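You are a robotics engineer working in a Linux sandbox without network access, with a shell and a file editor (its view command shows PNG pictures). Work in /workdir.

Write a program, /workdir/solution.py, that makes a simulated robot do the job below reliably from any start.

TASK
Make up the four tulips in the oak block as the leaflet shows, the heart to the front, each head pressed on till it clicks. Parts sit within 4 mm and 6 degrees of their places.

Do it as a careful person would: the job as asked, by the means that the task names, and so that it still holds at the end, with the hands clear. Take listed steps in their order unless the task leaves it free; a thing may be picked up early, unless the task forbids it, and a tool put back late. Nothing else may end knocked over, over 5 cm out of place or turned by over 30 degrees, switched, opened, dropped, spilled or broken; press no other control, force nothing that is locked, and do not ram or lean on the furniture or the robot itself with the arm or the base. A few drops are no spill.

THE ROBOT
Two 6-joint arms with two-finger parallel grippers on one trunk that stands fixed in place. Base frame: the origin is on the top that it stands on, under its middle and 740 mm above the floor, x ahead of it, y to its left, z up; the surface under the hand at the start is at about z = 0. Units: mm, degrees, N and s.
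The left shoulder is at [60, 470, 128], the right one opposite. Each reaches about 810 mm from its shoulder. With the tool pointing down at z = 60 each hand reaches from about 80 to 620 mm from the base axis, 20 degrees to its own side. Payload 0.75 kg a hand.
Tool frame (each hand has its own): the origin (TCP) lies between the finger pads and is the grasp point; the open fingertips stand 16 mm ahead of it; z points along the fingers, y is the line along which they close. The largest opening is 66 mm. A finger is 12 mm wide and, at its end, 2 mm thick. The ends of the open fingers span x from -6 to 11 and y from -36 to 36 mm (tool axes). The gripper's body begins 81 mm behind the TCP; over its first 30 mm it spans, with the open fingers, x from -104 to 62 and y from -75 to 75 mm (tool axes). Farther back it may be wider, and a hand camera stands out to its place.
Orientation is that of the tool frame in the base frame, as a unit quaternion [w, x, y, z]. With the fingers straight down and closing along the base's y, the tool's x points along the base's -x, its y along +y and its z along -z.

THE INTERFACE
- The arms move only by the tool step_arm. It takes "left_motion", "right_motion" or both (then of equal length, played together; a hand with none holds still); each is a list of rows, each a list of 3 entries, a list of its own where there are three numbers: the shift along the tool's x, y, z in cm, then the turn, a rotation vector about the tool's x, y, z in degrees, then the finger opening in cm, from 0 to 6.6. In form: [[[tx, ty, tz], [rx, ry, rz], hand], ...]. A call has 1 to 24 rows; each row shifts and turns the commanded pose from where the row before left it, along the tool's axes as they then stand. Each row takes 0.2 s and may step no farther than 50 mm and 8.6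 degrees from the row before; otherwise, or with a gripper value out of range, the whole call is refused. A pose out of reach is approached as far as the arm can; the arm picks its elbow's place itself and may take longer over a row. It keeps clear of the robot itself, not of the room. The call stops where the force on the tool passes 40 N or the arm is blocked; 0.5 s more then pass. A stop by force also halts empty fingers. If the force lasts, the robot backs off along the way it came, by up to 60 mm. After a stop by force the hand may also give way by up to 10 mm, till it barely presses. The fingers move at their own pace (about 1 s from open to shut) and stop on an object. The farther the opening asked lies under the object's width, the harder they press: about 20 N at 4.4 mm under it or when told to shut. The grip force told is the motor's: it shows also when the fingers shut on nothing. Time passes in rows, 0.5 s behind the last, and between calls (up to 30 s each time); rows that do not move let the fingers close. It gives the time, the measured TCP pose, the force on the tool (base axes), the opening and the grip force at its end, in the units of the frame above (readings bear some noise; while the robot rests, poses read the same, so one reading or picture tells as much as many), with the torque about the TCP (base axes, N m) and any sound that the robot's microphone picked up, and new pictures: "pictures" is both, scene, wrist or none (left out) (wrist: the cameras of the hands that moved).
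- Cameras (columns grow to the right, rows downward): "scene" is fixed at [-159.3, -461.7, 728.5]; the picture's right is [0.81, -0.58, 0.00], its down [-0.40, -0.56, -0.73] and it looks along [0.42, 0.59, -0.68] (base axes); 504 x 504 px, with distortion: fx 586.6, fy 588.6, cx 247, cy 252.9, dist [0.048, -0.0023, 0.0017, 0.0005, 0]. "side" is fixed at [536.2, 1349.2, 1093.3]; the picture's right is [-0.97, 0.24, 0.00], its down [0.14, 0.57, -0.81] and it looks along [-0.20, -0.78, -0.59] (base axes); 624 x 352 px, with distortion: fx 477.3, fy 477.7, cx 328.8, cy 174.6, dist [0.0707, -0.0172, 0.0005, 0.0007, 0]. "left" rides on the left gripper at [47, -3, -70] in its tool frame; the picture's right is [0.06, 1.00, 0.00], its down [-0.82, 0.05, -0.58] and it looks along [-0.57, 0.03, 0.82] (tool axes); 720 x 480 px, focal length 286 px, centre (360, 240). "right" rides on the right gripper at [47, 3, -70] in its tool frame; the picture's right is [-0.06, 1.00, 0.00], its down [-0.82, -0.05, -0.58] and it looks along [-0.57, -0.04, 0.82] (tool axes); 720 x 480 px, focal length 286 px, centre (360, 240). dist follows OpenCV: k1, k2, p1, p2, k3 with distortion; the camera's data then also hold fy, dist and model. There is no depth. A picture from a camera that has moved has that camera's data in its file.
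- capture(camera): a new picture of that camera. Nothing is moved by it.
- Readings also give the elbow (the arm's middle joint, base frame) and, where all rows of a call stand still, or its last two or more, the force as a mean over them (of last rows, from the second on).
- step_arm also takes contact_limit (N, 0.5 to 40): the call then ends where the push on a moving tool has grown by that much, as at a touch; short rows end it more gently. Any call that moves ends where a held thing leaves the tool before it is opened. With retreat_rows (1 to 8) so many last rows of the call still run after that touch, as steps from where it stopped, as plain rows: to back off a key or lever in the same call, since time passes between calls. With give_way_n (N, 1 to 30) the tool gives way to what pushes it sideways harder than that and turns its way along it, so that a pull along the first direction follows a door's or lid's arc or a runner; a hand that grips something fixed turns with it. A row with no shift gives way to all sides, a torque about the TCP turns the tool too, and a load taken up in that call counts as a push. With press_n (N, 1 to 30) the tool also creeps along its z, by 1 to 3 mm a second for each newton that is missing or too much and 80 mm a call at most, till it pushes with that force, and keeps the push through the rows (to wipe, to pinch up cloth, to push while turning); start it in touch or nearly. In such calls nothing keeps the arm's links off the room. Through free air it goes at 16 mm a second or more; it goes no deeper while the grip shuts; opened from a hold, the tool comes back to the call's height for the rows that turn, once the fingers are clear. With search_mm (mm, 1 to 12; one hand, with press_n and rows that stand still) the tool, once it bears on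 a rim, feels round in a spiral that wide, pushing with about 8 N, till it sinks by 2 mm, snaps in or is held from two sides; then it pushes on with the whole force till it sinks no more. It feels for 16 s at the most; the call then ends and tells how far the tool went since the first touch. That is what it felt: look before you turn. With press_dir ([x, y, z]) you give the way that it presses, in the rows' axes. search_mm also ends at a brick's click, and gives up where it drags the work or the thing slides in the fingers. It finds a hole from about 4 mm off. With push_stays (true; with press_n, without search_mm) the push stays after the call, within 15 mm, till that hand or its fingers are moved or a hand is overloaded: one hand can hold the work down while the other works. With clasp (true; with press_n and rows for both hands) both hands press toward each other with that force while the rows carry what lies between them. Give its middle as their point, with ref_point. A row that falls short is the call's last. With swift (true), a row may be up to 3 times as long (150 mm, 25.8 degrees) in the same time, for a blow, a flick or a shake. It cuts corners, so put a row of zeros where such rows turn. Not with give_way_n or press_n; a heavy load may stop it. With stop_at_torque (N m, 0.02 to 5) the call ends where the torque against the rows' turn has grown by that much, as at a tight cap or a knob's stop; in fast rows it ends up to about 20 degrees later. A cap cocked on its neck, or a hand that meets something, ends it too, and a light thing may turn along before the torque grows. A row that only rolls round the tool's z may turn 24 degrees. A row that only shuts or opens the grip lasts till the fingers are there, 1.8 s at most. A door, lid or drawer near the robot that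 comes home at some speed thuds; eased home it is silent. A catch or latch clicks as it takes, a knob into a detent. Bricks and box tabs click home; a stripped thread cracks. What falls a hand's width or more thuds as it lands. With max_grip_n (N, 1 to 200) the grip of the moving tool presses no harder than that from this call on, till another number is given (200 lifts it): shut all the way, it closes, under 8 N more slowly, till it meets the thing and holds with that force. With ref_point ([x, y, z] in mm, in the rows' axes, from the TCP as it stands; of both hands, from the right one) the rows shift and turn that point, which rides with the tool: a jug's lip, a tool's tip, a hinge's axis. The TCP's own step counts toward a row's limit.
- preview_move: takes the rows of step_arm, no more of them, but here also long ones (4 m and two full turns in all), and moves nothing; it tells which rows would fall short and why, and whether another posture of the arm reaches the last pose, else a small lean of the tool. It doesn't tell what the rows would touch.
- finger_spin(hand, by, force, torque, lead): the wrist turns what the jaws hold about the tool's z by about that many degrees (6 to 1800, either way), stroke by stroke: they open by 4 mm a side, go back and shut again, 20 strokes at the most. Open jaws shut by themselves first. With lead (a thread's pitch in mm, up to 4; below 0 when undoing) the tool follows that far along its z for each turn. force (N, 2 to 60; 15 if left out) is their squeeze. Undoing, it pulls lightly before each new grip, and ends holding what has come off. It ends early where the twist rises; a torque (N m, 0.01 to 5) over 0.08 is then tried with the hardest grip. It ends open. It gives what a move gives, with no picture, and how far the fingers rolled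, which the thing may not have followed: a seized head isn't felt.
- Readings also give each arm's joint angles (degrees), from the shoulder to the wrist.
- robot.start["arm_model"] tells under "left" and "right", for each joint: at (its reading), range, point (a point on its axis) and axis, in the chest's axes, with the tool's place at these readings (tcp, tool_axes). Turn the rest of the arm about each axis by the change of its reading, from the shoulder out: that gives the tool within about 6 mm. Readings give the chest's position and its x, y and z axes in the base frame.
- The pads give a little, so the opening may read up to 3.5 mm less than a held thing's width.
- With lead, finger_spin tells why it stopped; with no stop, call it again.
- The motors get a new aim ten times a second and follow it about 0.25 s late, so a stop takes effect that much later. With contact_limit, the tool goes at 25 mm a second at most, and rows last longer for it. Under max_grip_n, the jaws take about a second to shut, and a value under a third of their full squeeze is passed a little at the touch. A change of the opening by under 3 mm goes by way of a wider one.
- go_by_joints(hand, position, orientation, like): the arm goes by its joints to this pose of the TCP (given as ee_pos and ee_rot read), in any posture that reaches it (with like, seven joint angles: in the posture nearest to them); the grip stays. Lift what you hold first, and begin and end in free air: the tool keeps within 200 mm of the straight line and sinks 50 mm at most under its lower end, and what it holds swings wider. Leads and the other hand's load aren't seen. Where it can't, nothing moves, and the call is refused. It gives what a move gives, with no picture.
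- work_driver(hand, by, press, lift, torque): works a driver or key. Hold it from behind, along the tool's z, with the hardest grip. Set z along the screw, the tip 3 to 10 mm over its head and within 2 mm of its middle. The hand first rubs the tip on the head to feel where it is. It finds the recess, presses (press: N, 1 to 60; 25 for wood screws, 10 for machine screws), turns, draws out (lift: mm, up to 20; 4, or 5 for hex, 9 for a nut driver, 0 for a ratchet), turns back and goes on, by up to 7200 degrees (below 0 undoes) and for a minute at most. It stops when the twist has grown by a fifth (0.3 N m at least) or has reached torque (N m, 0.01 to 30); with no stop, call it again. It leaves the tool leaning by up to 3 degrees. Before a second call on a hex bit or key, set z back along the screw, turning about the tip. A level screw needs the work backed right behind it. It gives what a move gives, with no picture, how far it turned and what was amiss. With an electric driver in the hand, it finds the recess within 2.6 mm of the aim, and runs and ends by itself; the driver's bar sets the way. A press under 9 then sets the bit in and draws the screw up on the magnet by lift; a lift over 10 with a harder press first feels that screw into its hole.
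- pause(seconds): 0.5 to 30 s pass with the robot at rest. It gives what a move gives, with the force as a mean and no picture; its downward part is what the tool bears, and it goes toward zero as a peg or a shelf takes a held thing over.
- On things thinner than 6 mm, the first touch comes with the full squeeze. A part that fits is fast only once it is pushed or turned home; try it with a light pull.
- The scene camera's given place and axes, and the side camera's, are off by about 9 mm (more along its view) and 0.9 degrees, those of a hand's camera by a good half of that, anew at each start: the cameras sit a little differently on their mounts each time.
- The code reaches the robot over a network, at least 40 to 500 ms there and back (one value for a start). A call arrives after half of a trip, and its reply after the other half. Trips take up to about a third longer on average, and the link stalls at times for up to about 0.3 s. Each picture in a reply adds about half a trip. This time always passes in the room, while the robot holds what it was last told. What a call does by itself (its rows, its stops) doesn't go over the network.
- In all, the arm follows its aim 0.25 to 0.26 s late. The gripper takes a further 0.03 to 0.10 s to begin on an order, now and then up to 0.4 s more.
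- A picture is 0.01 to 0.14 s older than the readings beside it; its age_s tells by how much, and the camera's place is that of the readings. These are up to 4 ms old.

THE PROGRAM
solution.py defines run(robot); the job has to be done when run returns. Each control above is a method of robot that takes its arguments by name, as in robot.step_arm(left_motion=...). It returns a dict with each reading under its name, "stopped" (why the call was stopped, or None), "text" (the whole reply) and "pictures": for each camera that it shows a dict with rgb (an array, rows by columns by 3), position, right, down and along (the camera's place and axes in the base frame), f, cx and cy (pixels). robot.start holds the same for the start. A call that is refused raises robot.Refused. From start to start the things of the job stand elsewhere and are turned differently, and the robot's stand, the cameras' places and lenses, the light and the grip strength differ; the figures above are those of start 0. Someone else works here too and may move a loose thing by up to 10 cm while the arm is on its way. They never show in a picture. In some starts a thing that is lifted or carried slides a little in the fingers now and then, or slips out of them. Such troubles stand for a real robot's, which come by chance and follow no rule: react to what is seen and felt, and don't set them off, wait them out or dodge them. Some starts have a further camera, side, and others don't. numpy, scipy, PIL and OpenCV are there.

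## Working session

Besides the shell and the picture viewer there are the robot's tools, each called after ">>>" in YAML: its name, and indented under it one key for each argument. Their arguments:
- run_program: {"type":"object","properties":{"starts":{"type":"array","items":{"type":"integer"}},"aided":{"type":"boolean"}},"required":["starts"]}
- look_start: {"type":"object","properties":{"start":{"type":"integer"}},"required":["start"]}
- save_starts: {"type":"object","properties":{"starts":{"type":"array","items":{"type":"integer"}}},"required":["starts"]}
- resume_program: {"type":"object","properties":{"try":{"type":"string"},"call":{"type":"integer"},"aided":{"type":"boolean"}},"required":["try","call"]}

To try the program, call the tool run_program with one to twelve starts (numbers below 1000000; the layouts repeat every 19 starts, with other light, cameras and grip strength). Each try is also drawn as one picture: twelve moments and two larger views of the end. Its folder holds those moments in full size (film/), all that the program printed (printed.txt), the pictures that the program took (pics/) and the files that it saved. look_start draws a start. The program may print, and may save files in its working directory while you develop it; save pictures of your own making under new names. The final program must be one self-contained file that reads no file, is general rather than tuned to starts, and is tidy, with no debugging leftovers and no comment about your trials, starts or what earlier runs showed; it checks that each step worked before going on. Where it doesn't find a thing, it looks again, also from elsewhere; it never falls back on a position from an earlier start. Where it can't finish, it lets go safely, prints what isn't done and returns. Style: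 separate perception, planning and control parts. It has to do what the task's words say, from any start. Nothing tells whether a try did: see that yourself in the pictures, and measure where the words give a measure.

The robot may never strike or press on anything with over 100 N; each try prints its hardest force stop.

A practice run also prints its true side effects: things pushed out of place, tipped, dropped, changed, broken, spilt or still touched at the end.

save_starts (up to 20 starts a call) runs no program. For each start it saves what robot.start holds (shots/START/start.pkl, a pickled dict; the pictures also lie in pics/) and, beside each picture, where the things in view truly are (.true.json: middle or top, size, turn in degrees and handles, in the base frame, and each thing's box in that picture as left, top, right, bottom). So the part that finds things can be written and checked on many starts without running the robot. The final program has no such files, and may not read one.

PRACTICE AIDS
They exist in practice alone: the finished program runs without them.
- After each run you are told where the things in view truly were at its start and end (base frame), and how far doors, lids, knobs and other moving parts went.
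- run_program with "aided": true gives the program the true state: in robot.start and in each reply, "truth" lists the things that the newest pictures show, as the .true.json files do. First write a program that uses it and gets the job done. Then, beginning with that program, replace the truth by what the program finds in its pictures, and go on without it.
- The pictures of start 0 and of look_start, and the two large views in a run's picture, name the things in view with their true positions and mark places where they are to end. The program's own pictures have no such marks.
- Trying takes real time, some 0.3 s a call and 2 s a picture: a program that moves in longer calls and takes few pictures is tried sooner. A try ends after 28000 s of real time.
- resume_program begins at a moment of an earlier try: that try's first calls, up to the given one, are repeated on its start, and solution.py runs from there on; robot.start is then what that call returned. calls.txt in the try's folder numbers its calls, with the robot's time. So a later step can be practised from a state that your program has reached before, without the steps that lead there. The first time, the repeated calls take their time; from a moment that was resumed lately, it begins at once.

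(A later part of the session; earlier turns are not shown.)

View /workdir/runs/021_start10/film.png

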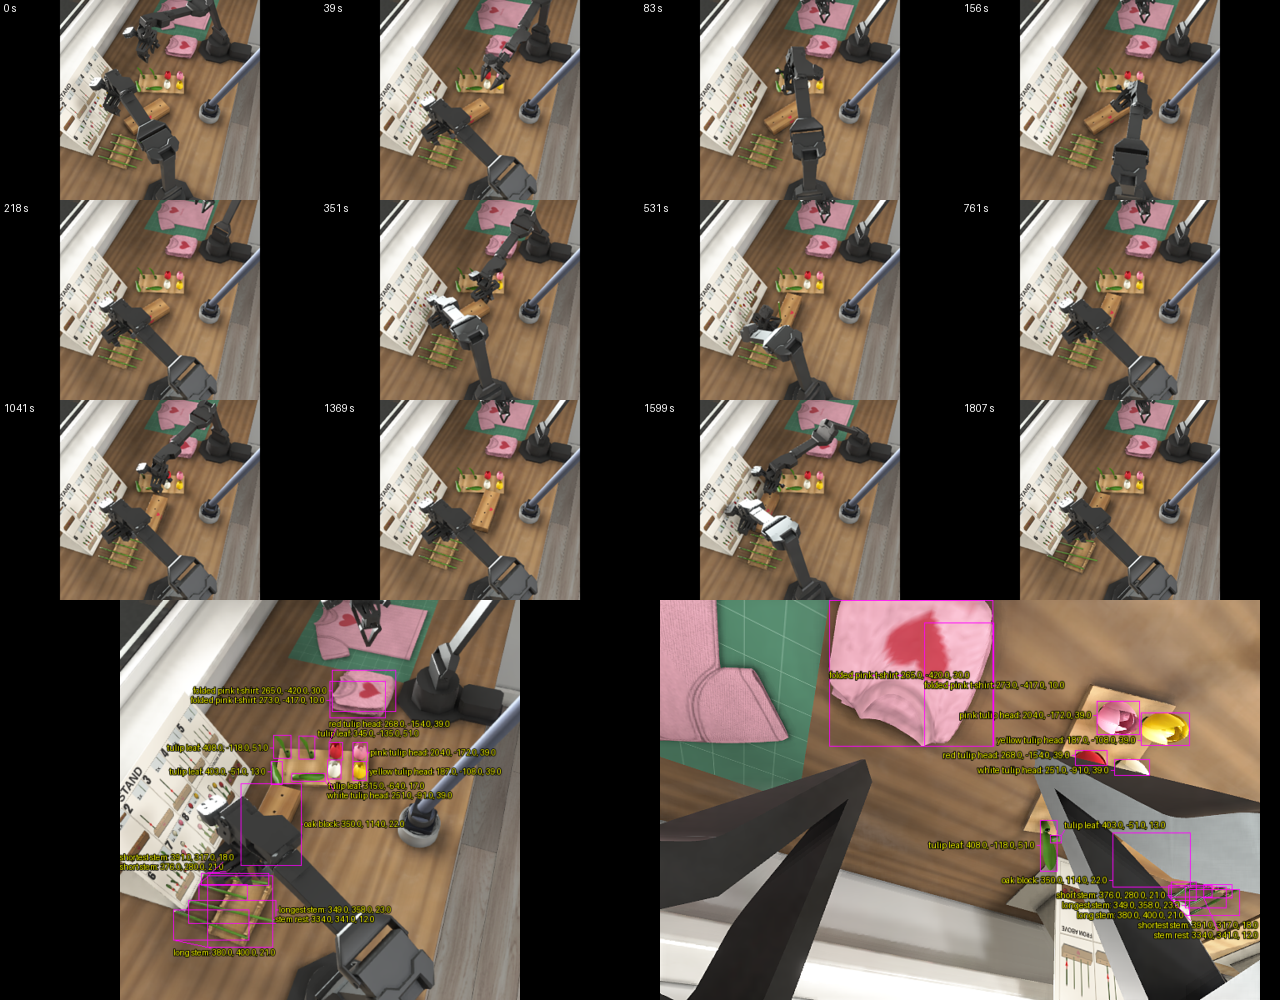

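```bash
cd /workdir; grep -vE " settle | press | grasp | rehearsal " runs/021_start10/notes.txt | sed -n '/CHECKPOINT turning/,$p' | cut -c1-200 | head -110
```

```text
141 t467 CHECKPOINT turning the block
145 t509 again 0.95 0.38 T[252.6 257.5  20.3] z[ 1.    0.01 -0.  ] x[-0.   -0.02 -1.  ]
149 t517 gripped 4.50 [ 0.9  -0.28 -0.  ]
151 t522 way 5.21 -114.00 11.00 [  21.44   15.45  125.16   68.86   69.52 -137.41]
155 t542 watch 20.00 48.00 [ 85.39  55.27  36.45 -45.69  70.77  74.26]
157 t546 held 0.84 [ 0.99  0.2  -1.49] [3.47 1.05 1.63]
157 t546 off [ 1.56  0.9  14.23] 1.12 T[290.  181.9  44.1] z[0. 0. 1.] x[1. 0. 0.]
160 t551 held 0.78 [-5.53 -1.53 -1.55] [-0.54 -1.01 -1.6 ]
160 t551 off [-2.17 -0.71  9.01] 1.14 T[289.4 182.   43.8] z[0. 0. 1.] x[1. 0. 0.]
165 t560 held 0.81 [-1.76 -0.06 -1.06] [ 0.1  -0.06 -0.44]
165 t560 off [-2.69 -0.36  7.51] 0.87 T[290.3 181.8  42.4] z[0. 0. 1.] x[1. 0. 0.]
170 t569 held 0.74 [0.85 0.19 0.33] [0.51 0.1  0.53]
170 t569 off [3.46 0.5  7.44] 0.77 T[289.7 182.2  43.8] z[0. 0. 1.] x[1. 0. 0.]
175 t578 held 0.78 [-0.84 -0.01  0.11] [ 0.53 -0.14  0.47]
175 t578 off [ 0.34  0.89 10.79] 0.06 T[290.1 181.9  44. ] z[0. 0. 1.] x[1. 0. 0.]
180 t588 held 0.76 [-0.32 -0.01  0.09] [ 0.43 -0.02  0.09]
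180 t588 off [ 0.79 -1.97  8.19] 0.22 T[290.  182.   43.8] z[0. 0. 1.] x[1. 0. 0.]
185 t597 held 0.78 [0.76 0.07 0.33] [0.42 0.18 0.08]
185 t597 off [ 1.45 -2.22  7.11] 1.31 T[289.7 182.1  43.8] z[0. 0. 1.] x[1. 0. 0.]
190 t606 held 0.74 [ 1.63 -0.05  0.87] [-0.36 -0.22  0.22]
190 t606 off [-1.37  1.56  6.54] 0.14 T[291.  182.3  42.7] z[0. 0. 1.] x[1. 0. 0.]
195 t615 held 0.73 [0.92 0.05 0.5 ] [1.12 3.25 0.04]
195 t615 off [-1.12 -0.11  3.71] 2.12 T[291.5 182.4  43.2] z[0. 0. 1.] x[1. 0. 0.]
201 t632 watch 108.00 40.00 [ 57.97  45.59  46.41  33.26  63.94 -58.5 ]
203 t636 held 0.82 [-2.3   1.69 -2.17] [-0.61  5.77  1.35]
203 t636 off [2.65 8.84 7.46] 10.37 T[289.6 183.1  42. ] z[0. 0. 1.] x[1. 0. 0.]
207 t643 held 0.72 [2.1  0.34 1.72] [ 0.84  0.53 -0.32]
207 t643 off [-0.68  0.85  4.83] 1.22 T[289.9 181.7  43.8] z[0. 0. 1.] x[1. 0. 0.]
211 t650 held 0.74 [-0.4   0.05  0.65] [ 0.26 -0.11  0.1 ]
211 t650 off [ 0.46 -0.67  3.26] 1.85 T[289.1 181.8  44. ] z[0. 0. 1.] x[1. 0. 0.]
214 t655 held 0.73 [ 1.03 -0.   -0.55] [ 0.67 -0.08  0.22]
214 t655 off [-0.85  1.3   2.5 ] 1.80 T[290.  181.2  44.1] z[0. 0. 1.] x[1. 0. 0.]
218 t662 held 0.70 [-3.   -0.05 -1.42] [-0.42  0.23 -0.22]
218 t662 off [0.22 0.51 6.76] 0.32 T[290.1 181.1  44. ] z[0. 0. 1.] x[1. 0. 0.]
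221 t668 held 0.75 [ 0.88 -0.06 -0.03] [ 0.12  0.16 -0.02]
221 t668 off [0.53 1.5  3.46] 1.11 T[289.7 180.   43.6] z[0. 0. 1.] x[1. 0. 0.]
226 t677 held 0.65 [-5.37 -1.8  -1.28] [-0.16  0.5  -1.15]
226 t677 off [-4.04 -4.7   8.84] 2.41 T[291.6 184.9  44.1] z[0. 0. 1.] x[1. 0. 0.]
228 t680 held 0.66 [ 0.71  2.14 -0.63] [-0.43 -0.32  1.03]
228 t680 off [3.43 3.33 9.51] 1.42 T[290.5 180.8  43.9] z[0. 0. 1.] x[1. 0. 0.]
230 t683 held 0.69 [ 1.15 -0.02  2.96] [ 0.56 -0.64  0.23]
230 t683 off [-2.05 -4.99  7.9 ] 1.01 T[291.3 183.2  44.2] z[0. 0. 1.] x[1. 0. 0.]
233 t690 SETBACK insert_stem [0] the 161 mm stem would not go on
233 t690 put down 161 mm stem T[261.8 257.4  23.3] z[ 0.99  0.03 -0.14] x[-0.14 -0.14 -0.98]
240 t715 SETBACK insert_stem [0] there is no room to fit the 161 mm stem
243 t725 block T[290.5  99.1   0. ] z[0. 0. 1.] x[ 0. -1.  0.] 0.27
243 t725 truth 243 oak block [291.00, 102.00, 22.00] yaw -90.00 tilt 0 [0.00, 44.00]
243 t725 stroke 5 8 T[206.5  87.1   0. ] z[0. 0. 1.] x[ 0. -1.  0.]
250 t778 holes [1.72 1.89 1.89 2.06]
257 t792 squeezed T[-1.5 -0.6  0. ] z[0. 0. 1.] x[-1.   -0.01  0.  ] [-6.7 21.3 -6.1] [ 4.4 -1.3  7.3] [292.66 218.58  41.84] [292.41 -17.32  43.02]
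258 t797 lag [ -2.92 -11.04  -1.88] T[217.6  84.5   0. ] z[0. 0. 1.] x[ 0.03 -1.    0.  ] [9.7 8.1 0.5] [13.  -0.7  1.9]
259 t799 lag [-1.7  -4.86 -1.08] T[211.4  85.5   0. ] z[0. 0. 1.] x[ 0.02 -1.    0.  ] [6.4 7.7 5.3] [11.1 -7.3  6.2]
260 t800 lag [-1.63 -4.8  -1.05] T[211.3  85.6   0. ] z[0. 0. 1.] x[ 0.02 -1.    0.  ] [7.5 4.8 8.2] [  8.2 -14.1   3.9]
261 t802 lag [-1.54 -4.48 -0.87] T[211.   85.6   0. ] z[0. 0. 1.] x[ 0.02 -1.    0.  ] [6.3 5.  9. ] [  9.4 -15.6   7.1]
270 t827 block T[211.4  88.8   0. ] z[0. 0. 1.] x[-0.01 -1.    0.  ] 0.66
270 t827 truth 270 oak block [211.00, 90.00, 22.00] yaw -90.00 tilt 0 [0.00, 44.00]
287 t909 found 161 mm stem T[256.7 257.4  20.8] z[1.   0.02 0.01] x[ 0.01 -0.02 -1.  ]
290 t923 again 0.98 0.65 T[257.  257.5  20.6] z[ 1.    0.02 -0.  ] x[-0.   -0.02 -1.  ]
297 t937 gripped 15.40 [ 0.47 -0.43  1.1 ]
299 t942 SETBACK insert_stem [0] the fingers missed the 161 mm stem
302 t953 block T[211.3  88.5   0. ] z[0. 0. 1.] x[-0.01 -1.    0.  ] 0.59
302 t953 truth 302 oak block [211.00, 90.00, 22.00] yaw -90.00 tilt 0 [0.00, 44.00]
302 t953 stroke 5 5 T[259.3 100.5   0. ] z[0. 0. 1.] x[ 0. -1.  0.]
309 t1006 holes [1.26 1.02 1.02 1.02]
316 t1020 squeezed T[0.1 0.3 0. ] z[0. 0. 1.] x[-1.  0.  0.] [-2.2 17.3 -3.7] [ 2.  -4.7  2. ] [215.25 206.34  42.06] [213.41 -29.52  42.53]
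317 t1023 lag [0.51 4.75 0.27] T[254.6 101.    0. ] z[0. 0. 1.] x[-0. -1.  0.] [-14.8  24.7   2.2] [-12.3 -32.5   2.2]
318 t1025 lag [ 0.7   1.62 -0.06] T[257.7 101.2   0. ] z[0. 0. 1.] x[ 0. -1.  0.] [-7.3 18.7 -1.9] [ -4.3 -19.2  -2.3]
326 t1047 block T[257.8 100.8   0. ] z[0. 0. 1.] x[-0. -1.  0.] 0.11
326 t1047 truth 326 oak block [258.00, 103.00, 22.00] yaw -90.00 tilt 0 [0.00, 44.00]
343 t1099 found 161 mm stem T[254.6 257.3  20.5] z[1.   0.02 0.01] x[ 0.01 -0.03 -1.  ]
346 t1116 again 0.99 0.80 T[255.1 257.9  20.4] z[ 1.    0.02 -0.  ] x[-0.   -0.03 -1.  ]
353 t1130 gripped 14.90 [0.43 0.23 1.08]
355 t1134 SETBACK insert_stem [0] the fingers missed the 161 mm stem
358 t1146 block T[258.2 101.    0. ] z[0. 0. 1.] x[-0. -1.  0.] 0.11
358 t1146 truth 358 oak block [258.00, 103.00, 22.00] yaw -90.00 tilt 0 [0.00, 44.00]
358 t1146 stroke 5 4 T[294.2 125.    0. ] z[0. 0. 1.] x[ 0. -1.  0.]
365 t1199 holes [1.4  1.41 1.22 1.34]
372 t1213 squeezed T[-0.2 -0.2  0. ] z[0. 0. 1.] x[-1.  0.  0.] [-2.8 14.4 -7.3] [ 3.7 -2.8  8.3] [260.58 219.23  41.34] [260.97 -16.84  42.29]
376 t1222 SETBACK insert_stem [0] stopped in row 9 (right hand): the force on the tool passed its limit at 40 N (the readings are from after the stop); the commanded pose is now the measured one
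380 t1235 block T[287.5 125.    0. ] z[0. 0. 1.] x[-0. -1.  0.] 0.18
380 t1235 truth 380 oak block [288.00, 127.00, 22.00] yaw -90.00 tilt 0 [0.00, 44.00]
380 t1235 stroke 5 8 T[203.5  53.    0. ] z[0. 0. 1.] x[ 0. -1.  0.]
386 t1286 holes [0.6  0.63 0.6  0.57]
394 t1302 squeezed T[-0.6 -0.2  0. ] z[0. 0. 1.] x[-1.  0.  0.] [-11.4  23.7   6.4] [  0.6 -10.3   9.7] [290.13 243.3   41.79] [289.83   8.03  43.45]
395 t1307 lag [ 2.9  -8.59 -0.79] T[212.  56.   0.] z[0. 0. 1.] x[ 0.01 -1.    0.  ] [-0.3 29.5  4.8] [10.6  3.4  2.7]
396 t1309 lag [ 0.11 -3.62 -0.69] T[207.1  53.2   0. ] z[0. 0. 1.] x[ 0.01 -1.    0.  ] [ 5.  18.3  1. ] [ 8.2 -6.4  3.2]
397 t1310 lag [-0.16 -3.01 -0.56] T[206.5  52.9   0. ] z[0. 0. 1.] x[ 0.01 -1.    0.  ] [ 3.9 17.5  0.4] [10.9 -6.2  4.2]
398 t1312 lag [-0.44 -2.1  -0.4 ] T[205.6  52.6   0. ] z[0. 0. 1.] x[ 0.01 -1.    0.  ] [ 2.6 18.9  0.3] [11.4 -5.8  6.2]
406 t1333 block T[205.7  52.3   0. ] z[0. 0. 1.] x[ 0.01 -1.    0.  ] 0.77
406 t1333 truth 406 oak block [207.00, 55.00, 22.00] yaw -89.00 tilt 0 [0.00, 44.00]
424 t1416 found 161 mm stem T[251.4 259.3  20.7] z[ 1.   -0.    0.01] x[ 0.01  0.   -1.  ]
427 t1427 again 0.93 0.52 T[251.7 259.5  20.6] z[ 1.   -0.   -0.01] x[-0.01  0.   -1.  ]
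430 t1432 gripped 15.10 [ 0.74 -0.01  0.07]
432 t1438 SETBACK insert_stem [0] the fingers missed the 161 mm stem
436 t1449 block T[205.7  52.4   0. ] z[0. 0. 1.] x[ 0.01 -1.    0.  ] 0.78
436 t1449 truth 436 oak block [207.00, 55.00, 22.00] yaw -89.00 tilt 0 [0.00, 44.00]
436 t1449 stroke 7 18 T[409.7 124.4   0. ] z[0. 0. 1.] x[ 0. -1.  0.]
444 t1475 holes [0.2 0.2 1.4 1.4]
453 t1493 squeezed T[-0.8 -0.2  0. ] z[0. 0. 1.] x[-1. -0.  0.] [-1.3 15.1 -5.3] [ -4.1 -20.3   4.7] [206.88 171.47  41.85] [209.5  -64.94  41.9 ]
459 t1513 SETBACK insert_stem [0] stopped in row 5 (right hand): the force on the tool passed its limit at 40 N (the readings are from after the stop); the commanded pose is now the measured one
466 t1532 block T[406.6 125.7   0. ] z[0. 0. 1.] x[-0.01 -1.    0.  ] 0.62
466 t1532 truth 466 oak block [406.00, 128.00, 22.00] yaw -90.00 tilt 0 [0.00, 44.00]
466 t1532 stroke 7 18 T[202.6 161.7   0. ] z[0. 0. 1.] x[ 0. -1.  0.]
472 t1583 holes [1.84 1.71 2.21 2.43]
480 t1599 squeezed T[-0.1 -0.2  0. ] z[0. 0. 1.] x[-1.  0.  0.] [-3.  12.2  0.2] [11.1  5.4  4.5] [410.06 244.11  41.74] [408.43   7.48  42.92]
483 t1613 lag [ -3.62 -16.05  -3.52] T[218.8 159.1   0. ] z[0. 0. 1.] x[ 0.06 -1.    0.  ] [10.3  6.   6.3] [15.3  5.9  8.5]
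484 t1615 lag [ -2.25 -10.58  -2.09] T[213.2 159.9   0. ] z[0. 0. 1.] x[ 0.04 -1.    0.  ] [12.4  1.5  8.8] [11.9 -5.7 11.7]
485 t1616 lag [-1.4  -8.39 -0.93] T[211.  160.5   0. ] z[0. 0. 1.] x[ 0.02 -1.    0.  ] [ 7.3  4.6 11.5] [  5.6 -29.3   4.2]
486 t1618 lag [-0.66 -6.45  0.09] T[209.  161.1   0. ] z[0. 0. 1.] x[-0. -1.  0.] [6.4 0.7 8.7] [  2.6 -33.    3.3]
495 t1642 block T[231.2 159.    0. ] z[0. 0. 1.] x[-0.07 -1.    0.  ] 4.14
```

```bash
cd /workdir; sed -n 1,330p w/s2_parts.py
```

```text
# =============================================================================================
# Perception: the loose parts
# =============================================================================================

def outline(view, pose, solids, spacing=3.0):
    """Points on the outline that convex solids have together in a picture, and its outward normals."""
    points, pixels, normals, owners, hulls = [], [], [], [], []
    for k, solid in enumerate(solids):
        corners = view.project(place(pose, solid))
        order = cv2.convexHull(corners.astype(np.float32), returnPoints=False).ravel()
        order = np.r_[order, order[0]]
        sides = np.diff(corners[order], axis=0)
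        outward = unit(sides[:, ::-1] * (1, -1))
        walked = np.r_[0.0, np.cumsum(length(sides))]
        stops = np.linspace(0.0, walked[-1], int(min(walked[-1] / spacing, 150)) + 4)[:-1] + 0.01
        side = np.minimum(np.searchsorted(walked, stops) - 1, len(sides) - 1)
        share = ((stops - walked[side]) / (length(sides[side]) + 1e-9))[:, None]
        points.append(solid[order[side]] * (1 - share) + solid[order[side + 1]] * share)
        pixels.append(corners[order[side]] + sides[side] * share)
        normals.append(outward[side])
        owners.append(np.full(len(stops), k))
        hulls.append((outward, (outward * corners[order[:-1]]).sum(1)))
    points, pixels, normals, owners = map(np.concatenate, (points, pixels, normals, owners))
    free = view.pick(view.open, pixels) & ((place(pose, points) - view.eye) @ view.camera[:3, 2] > 20)
    for k, (outward, limits) in enumerate(hulls):
        free &= (owners == k) | (((pixels + 0.8 * normals) @ outward.T - limits).max(1) > 0)
    return points[free], normals[free]


def green_edge(inside, outside):
    """Weighs the steps from a green part to something else."""
    return np.clip(greenness(inside) / 0.04, 0, 1) * np.clip((0.08 - greenness(outside)) / 0.06, 0, 1)


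def is_green(colour):
    return greenness(colour) > 0.03


def paleness(colour):
    """0 on wood and coloured things, rising to 1 on white ones."""
    brightest = colour.max(-1)
    return np.clip((colour.min(-1) / (brightest + 1.0) - 0.62) / 0.25, 0, 1) * np.clip((brightest - 70.0) / 40.0, 0, 1)


def petal_tints(colour):
    """How much pixel values have the tint of each head, from 0 to 1."""
    red, green, blue = np.moveaxis(colour + 6.0, -1, 0)
    reddish = (green < 0.48 * red) & (blue < 0.52 * red) & (blue > 0.72 * green)
    pinkish = (blue - green > 0.02 * red) & (green < 0.91 * red) & (red > 60) & ~reddish
    yellowish = (blue < 0.45 * green + np.maximum(green - 215.0, 0.0) * 1.5) & (green > 0.66 * red) & (green < 1.03 * red)
    whitish = np.clip(2.0 * blue / np.maximum(red, green) - 1.0, 0, 1) * np.clip((red - 60.0) / 40.0, 0, 1) * ~pinkish
    return {"red": 1.0 * reddish, "pink": 1.0 * pinkish, "yellow": 1.0 * yellowish, "white": whitish}


def petal_likeness(name, colour):
    """How much pixel values look like petals of this colour, from 0 to 1. Glints and shadows count a little."""
    tints = petal_tints(colour)
    if name == "white":
        return tints[name]
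    kin = 0.0 if name == "yellow" else 0.4 * (tints["red"] + tints["pink"])
    return np.maximum(np.maximum(tints[name], kin), 0.5 * paleness(colour) * (colour[..., 0] > 225))


def green_mask(view):
    """The pixels of green parts, without their glints and bores."""
    mask = cv2.morphologyEx(is_green(view.colour).astype(np.uint8), cv2.MORPH_CLOSE, np.ones((2, 2), np.uint8))
    _, labels, stats, _ = cv2.connectedComponentsWithStats(1 - mask, connectivity=4)
    return (mask > 0) | (stats[:, cv2.CC_STAT_AREA] < 150)[labels]


class Evidence:
    """Maps, made from several pictures, by which costs(poses, probes) judges many poses of a part at once."""

    def improve(self, pose, probes, spread, pivot=None):
        """A random search round a pose; returns the best pose and its cost."""
        random = np.random.default_rng(0)
        pivot = shifted(pose, pose[:3, :3] @ probes[0, :3]) if pivot is None else pivot
        spread = np.array(spread, float)
        changes = np.zeros((1, 6))
        for shrink in (1.0, 0.6, 0.35, 0.2, 0.1):
            changes = np.vstack([changes, changes[random.integers(len(changes), size=700)]
                                 + random.normal(size=(700, 6)) * spread * shrink])
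            poses = pivot @ screws(changes) @ inverse(pivot) @ pose
            costs = self.costs(poses, probes) + 0.01 * ((changes / spread) ** 2).sum(1)
            order = np.argsort(costs)
            changes = changes[order[:10]]
        return poses[order[0]], costs[order[0]]


class Petals(Evidence):
    """Maps of how much several pictures look like one head's petals."""

    AROUND = np.array([heading(angle)[:2] for angle in range(0, 360, 20)])

    def __init__(self, views, colour):
        self.views = views
        self.maps = [np.where(view.open, petal_likeness(colour, view.colour), np.nan) for view in views]
        self.greens = [np.where(view.open, is_green(view.colour), 0.5) for view in views]
        self.tints = []
        for view in views:
            tints = petal_tints(view.colour)
            foreign = sum(tint for name, tint in tints.items() if name not in (colour, "white")) * (view.colour[..., 0] > 135)
            self.tints.append(np.where(view.open, np.minimum(2.0 * tints[colour], 1.0) - foreign, 0.4))

    def costs(self, poses, _probes=None):
        """From 0 where petals fill a head's outline and end at it, to 3 where nothing is to be seen of it."""
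        axes, feet, scores = poses[:, None, :3, 2], poses[:, None, :3, 3], []
        for view, image, green, tint in zip(self.views, self.maps, self.greens, self.tints):
            sight = unit(feet + HEAD_MIDDLE * axes - view.eye)
            right = unit(np.cross(view.camera[:3, 1], sight))
            outward = self.AROUND[:, :1] * right + self.AROUND[:, 1:] * np.cross(sight, right)
            lengthwise = (outward * axes).sum(-1, keepdims=True)
            radial = outward - lengthwise * axes
            section = BULB[(lengthwise * BULB[:, 0] + length(radial)[..., None] * BULB[:, 1]).argmax(-1)]
            rim = feet + section[..., :1] * axes + section[..., 1:] * unit(radial)
            inner, near_in, near_out, outer = (view.pick(image, view.project(rim + outward * band)) for band in (-4.5, -1.5, 1.5, 4.5))
            steps = np.clip(np.stack([inner - outer, near_in - near_out]) / 0.2, -1, 1)
            # The socket shows unless the petals are turned toward the camera.
            bare = np.clip(((sight * axes).sum(-1)[:, 0] + 0.6) / 0.3, 0, 1)
            socket = view.pick(green, view.project(feet + 2.5 * axes + 3.0 * outward[:, ::3])).mean(1)
            stain = np.clip(0.5 - view.pick(tint, view.project(rim - 8.0 * outward)).mean(1), 0, 1)
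            scores.append(0.8 * np.nan_to_num(steps, nan=0.35).mean((0, 2)) + 0.2 * (bare * socket + (1 - bare) * 0.6) - stain)
        return 3.0 * (1.0 - np.mean(scores, 0))

    def seeds(self, region, count):
        """The places in a region that look most like the middle of a head."""
        grid = box_corners(np.arange(0.0, 700.0, 5.0), np.arange(-600.0, 600.0, 5.0), [0.0])
        grid = np.vstack([grid[region(grid)] + Z * height for height in (16.0, 27.0, 39.0, 60.0)])
        scores = np.zeros(len(grid))
        for view, image, tint in zip(self.views, self.maps, self.tints):
            pixels, scales = view.project(grid)[:, None], view.focal / length(grid - view.eye)[:, None, None]
            inner, outer = (view.pick(image, pixels + scales * self.AROUND[::2] * radius) for radius in (11.0, 31.0))
            stain = np.clip(0.5 - view.pick(tint, pixels + scales * self.AROUND[::2] * 9.0).mean(1), 0, 1)
            scores += (np.nan_to_num(np.clip((inner - outer) / 0.3, -1, 1), nan=0.2).mean(1) - stain) / len(self.views)
        return grid[spread_out(grid, -scores, 20.0, count, -0.2)]


class Silhouettes(Evidence):
    """Several pictures' green masks, as maps of the distance to their outlines."""

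    def __init__(self, views):
        self.views, self.maps = views, []
        for view in views:
            mask = green_mask(view)
            outside, inside = (cv2.distanceTransform(some.astype(np.uint8), cv2.DIST_L2, 5)
                               for some in (~mask, mask | ~view.open))
            self.maps.append(np.where(view.open, np.where(mask, 0.5 - inside, outside - 0.5), np.nan))

    def excess(self, centres, radii):
        """For each picture, how far balls stand out of the mask; nan where they are hidden."""
        for view, distances in zip(self.views, self.maps):
            depths = (centres - view.eye) @ view.camera[:3, 2]
            yield view.pick(distances, view.project(centres)) * np.where(depths > 20, depths, np.nan) / view.focal + radii

    def costs(self, poses, probes):
        """How badly a part at each of these poses would fill the masks; about 0.4 if it is there."""
        centres = np.einsum("nij,kj->nki", poses[:, :3, :3], probes[:, :3]) + poses[:, None, :3, 3]
        costs = [np.where(np.isnan(excess), 1.3, np.clip(excess, 0, 4) + 0.4 * np.clip(-excess, 0, 5))
                 for excess in self.excess(centres, probes[:, 3])]
        return np.mean(costs, (0, 2))

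    def seeds(self, radius, heights, region, count):
        """Places in a region where a ball of this radius fits into the masks."""
        points = []
        for view, distances in zip(self.views, self.maps):
            inside = np.nan_to_num(-distances).astype(np.float32)
            ridge = (inside >= cv2.dilate(inside, np.ones((5, 5), np.uint8)) - 0.3) & (inside > 0.4 * radius)
            pixels = np.argwhere(ridge)[:, ::-1]
            pixels = pixels[region(view.on_level(pixels, 15.0))]
            pixels = pixels[::max(1, len(pixels) // 600)]
            points += [view.on_level(pixels, height) for height in heights]
        points = np.vstack(points)
        poses = np.tile(np.eye(4), (len(points), 1, 1))
        poses[:, :3, 3] = points
        costs = self.costs(poses, balls((0, 0, 0), radius))
        return points[spread_out(points, costs, 0.6 * radius, count, 2.5)]


def screws(sixes):
    poses = np.tile(np.eye(4), (len(sixes), 1, 1))
    poses[:, :3, :3] = Rotation.from_rotvec(sixes[:, :3], degrees=True).as_matrix()
    poses[:, :3, 3] = sixes[:, 3:]
    return poses


def spread_out(points, costs, spacing, count, limit):
    """The numbers of the cheapest points that lie apart from each other."""
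    order, chosen = np.argsort(costs), []
    order = order[costs[order] < limit]
    while len(order) and len(chosen) < count:
        chosen.append(order[0])
        order = order[length(points[order] - points[order[0]]) > spacing]
    return np.array(chosen, int)


def attitudes(tilts, spacing, spins):
    """Axes that lean by each of these tilts to all sides, with each of these spins."""
    return np.array([turn(np.cross(Z, heading(side)) * tilt) @ turn(Z * spin) for tilt in tilts for spin in spins
                     for side in np.linspace(0, 360, int(360 * math.sin(math.radians(tilt)) / spacing) + 2)[1:]])


def fit_part(views, part, pose, spread, reaches=(5, 3, 2), pivot=None):
    """Fits a part's outline to the edges in the pictures."""

    def petal_edge(inside, outside):
        return np.maximum(green_edge(inside, outside), np.clip(4 * (petal_likeness(part.colour, inside) - petal_likeness(part.colour, outside)), 0, 1))

    def observe(pose, reach):
        marks, sought = [], 0
        for view in views:
            points, normals = outline(view, pose, part.solids)
            sought += len(points)
            if len(points) and part.colour == "green":
                marks.append(find_edges(view, pose, points, normals, reach, green_edge))
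            elif len(points):
                # Petals are uneven, so their marks count for less than the socket's.
                some = find_edges(view, pose, points, normals, reach + 1.5 * view.scale(pose[:3, 3]), petal_edge)
                weights = np.where(length(some.points[:, :2]) < SOCKET_RADIUS + 0.1, 1.0, 0.4 / view.scale(pose[:3, 3]))
                marks.append(some._replace(normals=some.normals * weights[:, None]))
        return marks, sought

    return fit_pose(pose, observe, spread, reaches, pivot)


def seen_twice(fit):
    return sum(len(marks.points) > 12 for marks in fit.marks) >= 2


def around(spot, radius):
    """A test for points that lie within this distance of a spot on the table."""
    return lambda points: length(points[:, :2] - np.asarray(spot)[:2]) < radius


def find_leaves(views, region, count):
    """Looks for leaves that stand or lie in a region; returns the good fits, the best first."""
    leaf, silhouettes = Leaf(0), Silhouettes(views)
    collar = frame(origin=Z * COLLAR_HEIGHT / 2)
    seeds = silhouettes.seeds(COLLAR_RADIUS, np.arange(5.0, 60.0, 2.0), region, 25 * count)
    standing, lying = attitudes([0], 9, range(0, 360, 10)), attitudes(range(60, 111, 10), 9, range(0, 360, 24))
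    signature = leaf.probes[[0, -1, -5, -6], :3]
    guesses = []
    for seed, axes in itertools.product(seeds, (standing, lying)):
        poses = np.tile(frame(origin=seed), (len(axes), 1, 1))
        poses[:, :3, :3] = axes
        poses = poses @ inverse(collar)
        for probes, keep in ((leaf.probes[-6:-4], 250), (leaf.probes, 8)):
            costs = silhouettes.costs(poses, probes)
            order = np.argsort(costs)[:keep]
            poses, costs = poses[order], costs[order]
        guesses += zip(poses, costs)

    def distinct(guesses, spacing, most):
        keys = np.array([place(pose, signature).ravel() for pose, _ in guesses])
        return [guesses[k][0] for k in spread_out(keys, np.array([cost for _, cost in guesses]), spacing, most, 2.6)]

    def is_new(pose):
        spine = np.vstack([Z * 9, BLADE_SECTIONS[2::2, 1]])
        return all(np.sort(length(place(pose, spine)[:, None] - place(fit.pose, spine)).min(1))[1] > 7 for fit in found)

    found = []
    for _ in range(count + 2):
        tried = distinct(guesses, 14.0, 8)
        rough = [silhouettes.improve(pose, leaf.probes, [5, 5, 14, 2, 2, 2], pose @ collar) for pose in tried]
        rough = [(pose, cost) for pose, cost in rough if is_new(pose) and place(pose, leaf.bulk[:, :3])[:, 2].min() > -7]
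        fits = [fit_part(views, leaf, pose, [3, 3, 6, 2, 2, 2], pivot=pose @ collar) for pose in distinct(rough, 6.0, 4)]
        for fit in sorted(fits, key=lambda fit: -fit.support):
            if fit.support > 0.55 and seen_twice(fit) and is_new(fit.pose):
                found.append(fit)
        guesses = [(pose, cost) for pose, cost in guesses if is_new(pose) and not any(pose is other for other in tried)]
        if len(found) >= count:
            break
    return sorted(found, key=lambda fit: -fit.support)[:count]


def find_head(views, head, region):
    """Looks for a head that stands, lies or leans in a region; returns its fit or None."""
    petals, back, found = Petals(views, head.colour), frame(origin=-Z * HEAD_MIDDLE), []
    for seed, (tilts, play, rarity) in itertools.product(petals.seeds(region, 4), (
            ([0], 1.5, 0.0), ([HEAD_LYING], 2.0, 0.0), ([30, 60, 135, 175], 8.0, 0.3))):
        poses = np.array([frame(axes, seed + shift) for axes in attitudes(tilts, 18, [0]) for shift in box_corners(*[(-5, 0, 5)] * 3)]) @ back
        pose = poses[petals.costs(poses).argmin()]
        middle = place(pose, Z * HEAD_MIDDLE)
        pose, cost = petals.improve(pose, head.probes, [play, play, 10, 3, 3, 3], flat_frame(*middle[:2], 0.0, middle[2]))
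        found.append((cost + rarity, pose))
    cost, pose = min(found, key=lambda pair: pair[0], default=(3.0, None))
    return Fit(pose, [], 1.0 - cost / 3.0) if cost < 1.7 else None


def trace_stem(view, pose):
    """Where the green begins and ends along a line's z axis, and how white it is beyond each end."""
    stations = np.arange(-260.0, 260.0, 0.5)
    points = place(pose, stations[:, None] * Z)
    colours, seen = view.sample(view.colour, view.project(points)), view.shows(points)
    green = cv2.medianBlur((is_green(colours) & seen).astype(np.uint8)[None], 9)[0]
    green = cv2.morphologyEx(green[None], cv2.MORPH_CLOSE, np.ones((1, 41), np.uint8))[0]
    middle = len(stations) // 2
    first, last = middle - np.argmin(green[middle::-1]), middle + np.argmin(green[middle:])
    if first < 20 or last > len(stations) - 20 or not (seen[first - 12:first].all() and seen[last:last + 12].all()):
        return None
    whiteness = [colours[k + 2:k + 9, 2].mean() for k in (first - 10, last)]
    return stations[first], stations[last], whiteness


def green_lines(view, distances):
    """Yields the end pixels of the thin, straight green things in a picture, the plainest first."""
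    inside = np.nan_to_num(-distances).astype(np.float32)
    ridge = ((inside >= cv2.dilate(inside, np.ones((3, 3), np.uint8)) - 0.6) & (inside > 0) & (inside < 7)).astype(np.uint8)
    for _ in range(10):
        lines = cv2.HoughLines(ridge, 1.5, math.radians(0.5), 35)
        if lines is None:
            return
        offset, angle = lines.reshape(-1, 2)[0]
        normal, pixels = np.array([math.cos(angle), math.sin(angle)]), np.argwhere(ridge)[:, ::-1]
        pixels = pixels[np.abs(pixels @ normal - offset) < 2.5]
        pixels = pixels[np.argsort(pixels @ (normal[1], -normal[0]))]
        run = max(np.split(pixels, np.flatnonzero(length(np.diff(pixels, axis=0)) > 22) + 1), key=len)
        ridge[run[:, 1], run[:, 0]] = 0
        if length(run[-1] - run[0]) > 35:
            direction = np.linalg.svd(run - run.mean(0), full_matrices=False)[2][0]
            yield run.mean(0) + np.outer((run[[0, -1]] - run.mean(0)) @ direction, direction)


def lift_line(silhouettes, view, ends):
    """A frame in the middle of the line in space that fits all pictures best, with z along it, and its length."""
    heights = np.r_[3.0:51.0:2.0, 52.0:120.0:4.0]
    firsts, lasts = (np.array([view.on_level(pixel, height) for height in heights]) for pixel in ends)
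    firsts, lasts = np.repeat(firsts, len(heights), 0), np.tile(lasts, (len(heights), 1))
    # These poses stretch the z axis to reach from one end to the other.
```

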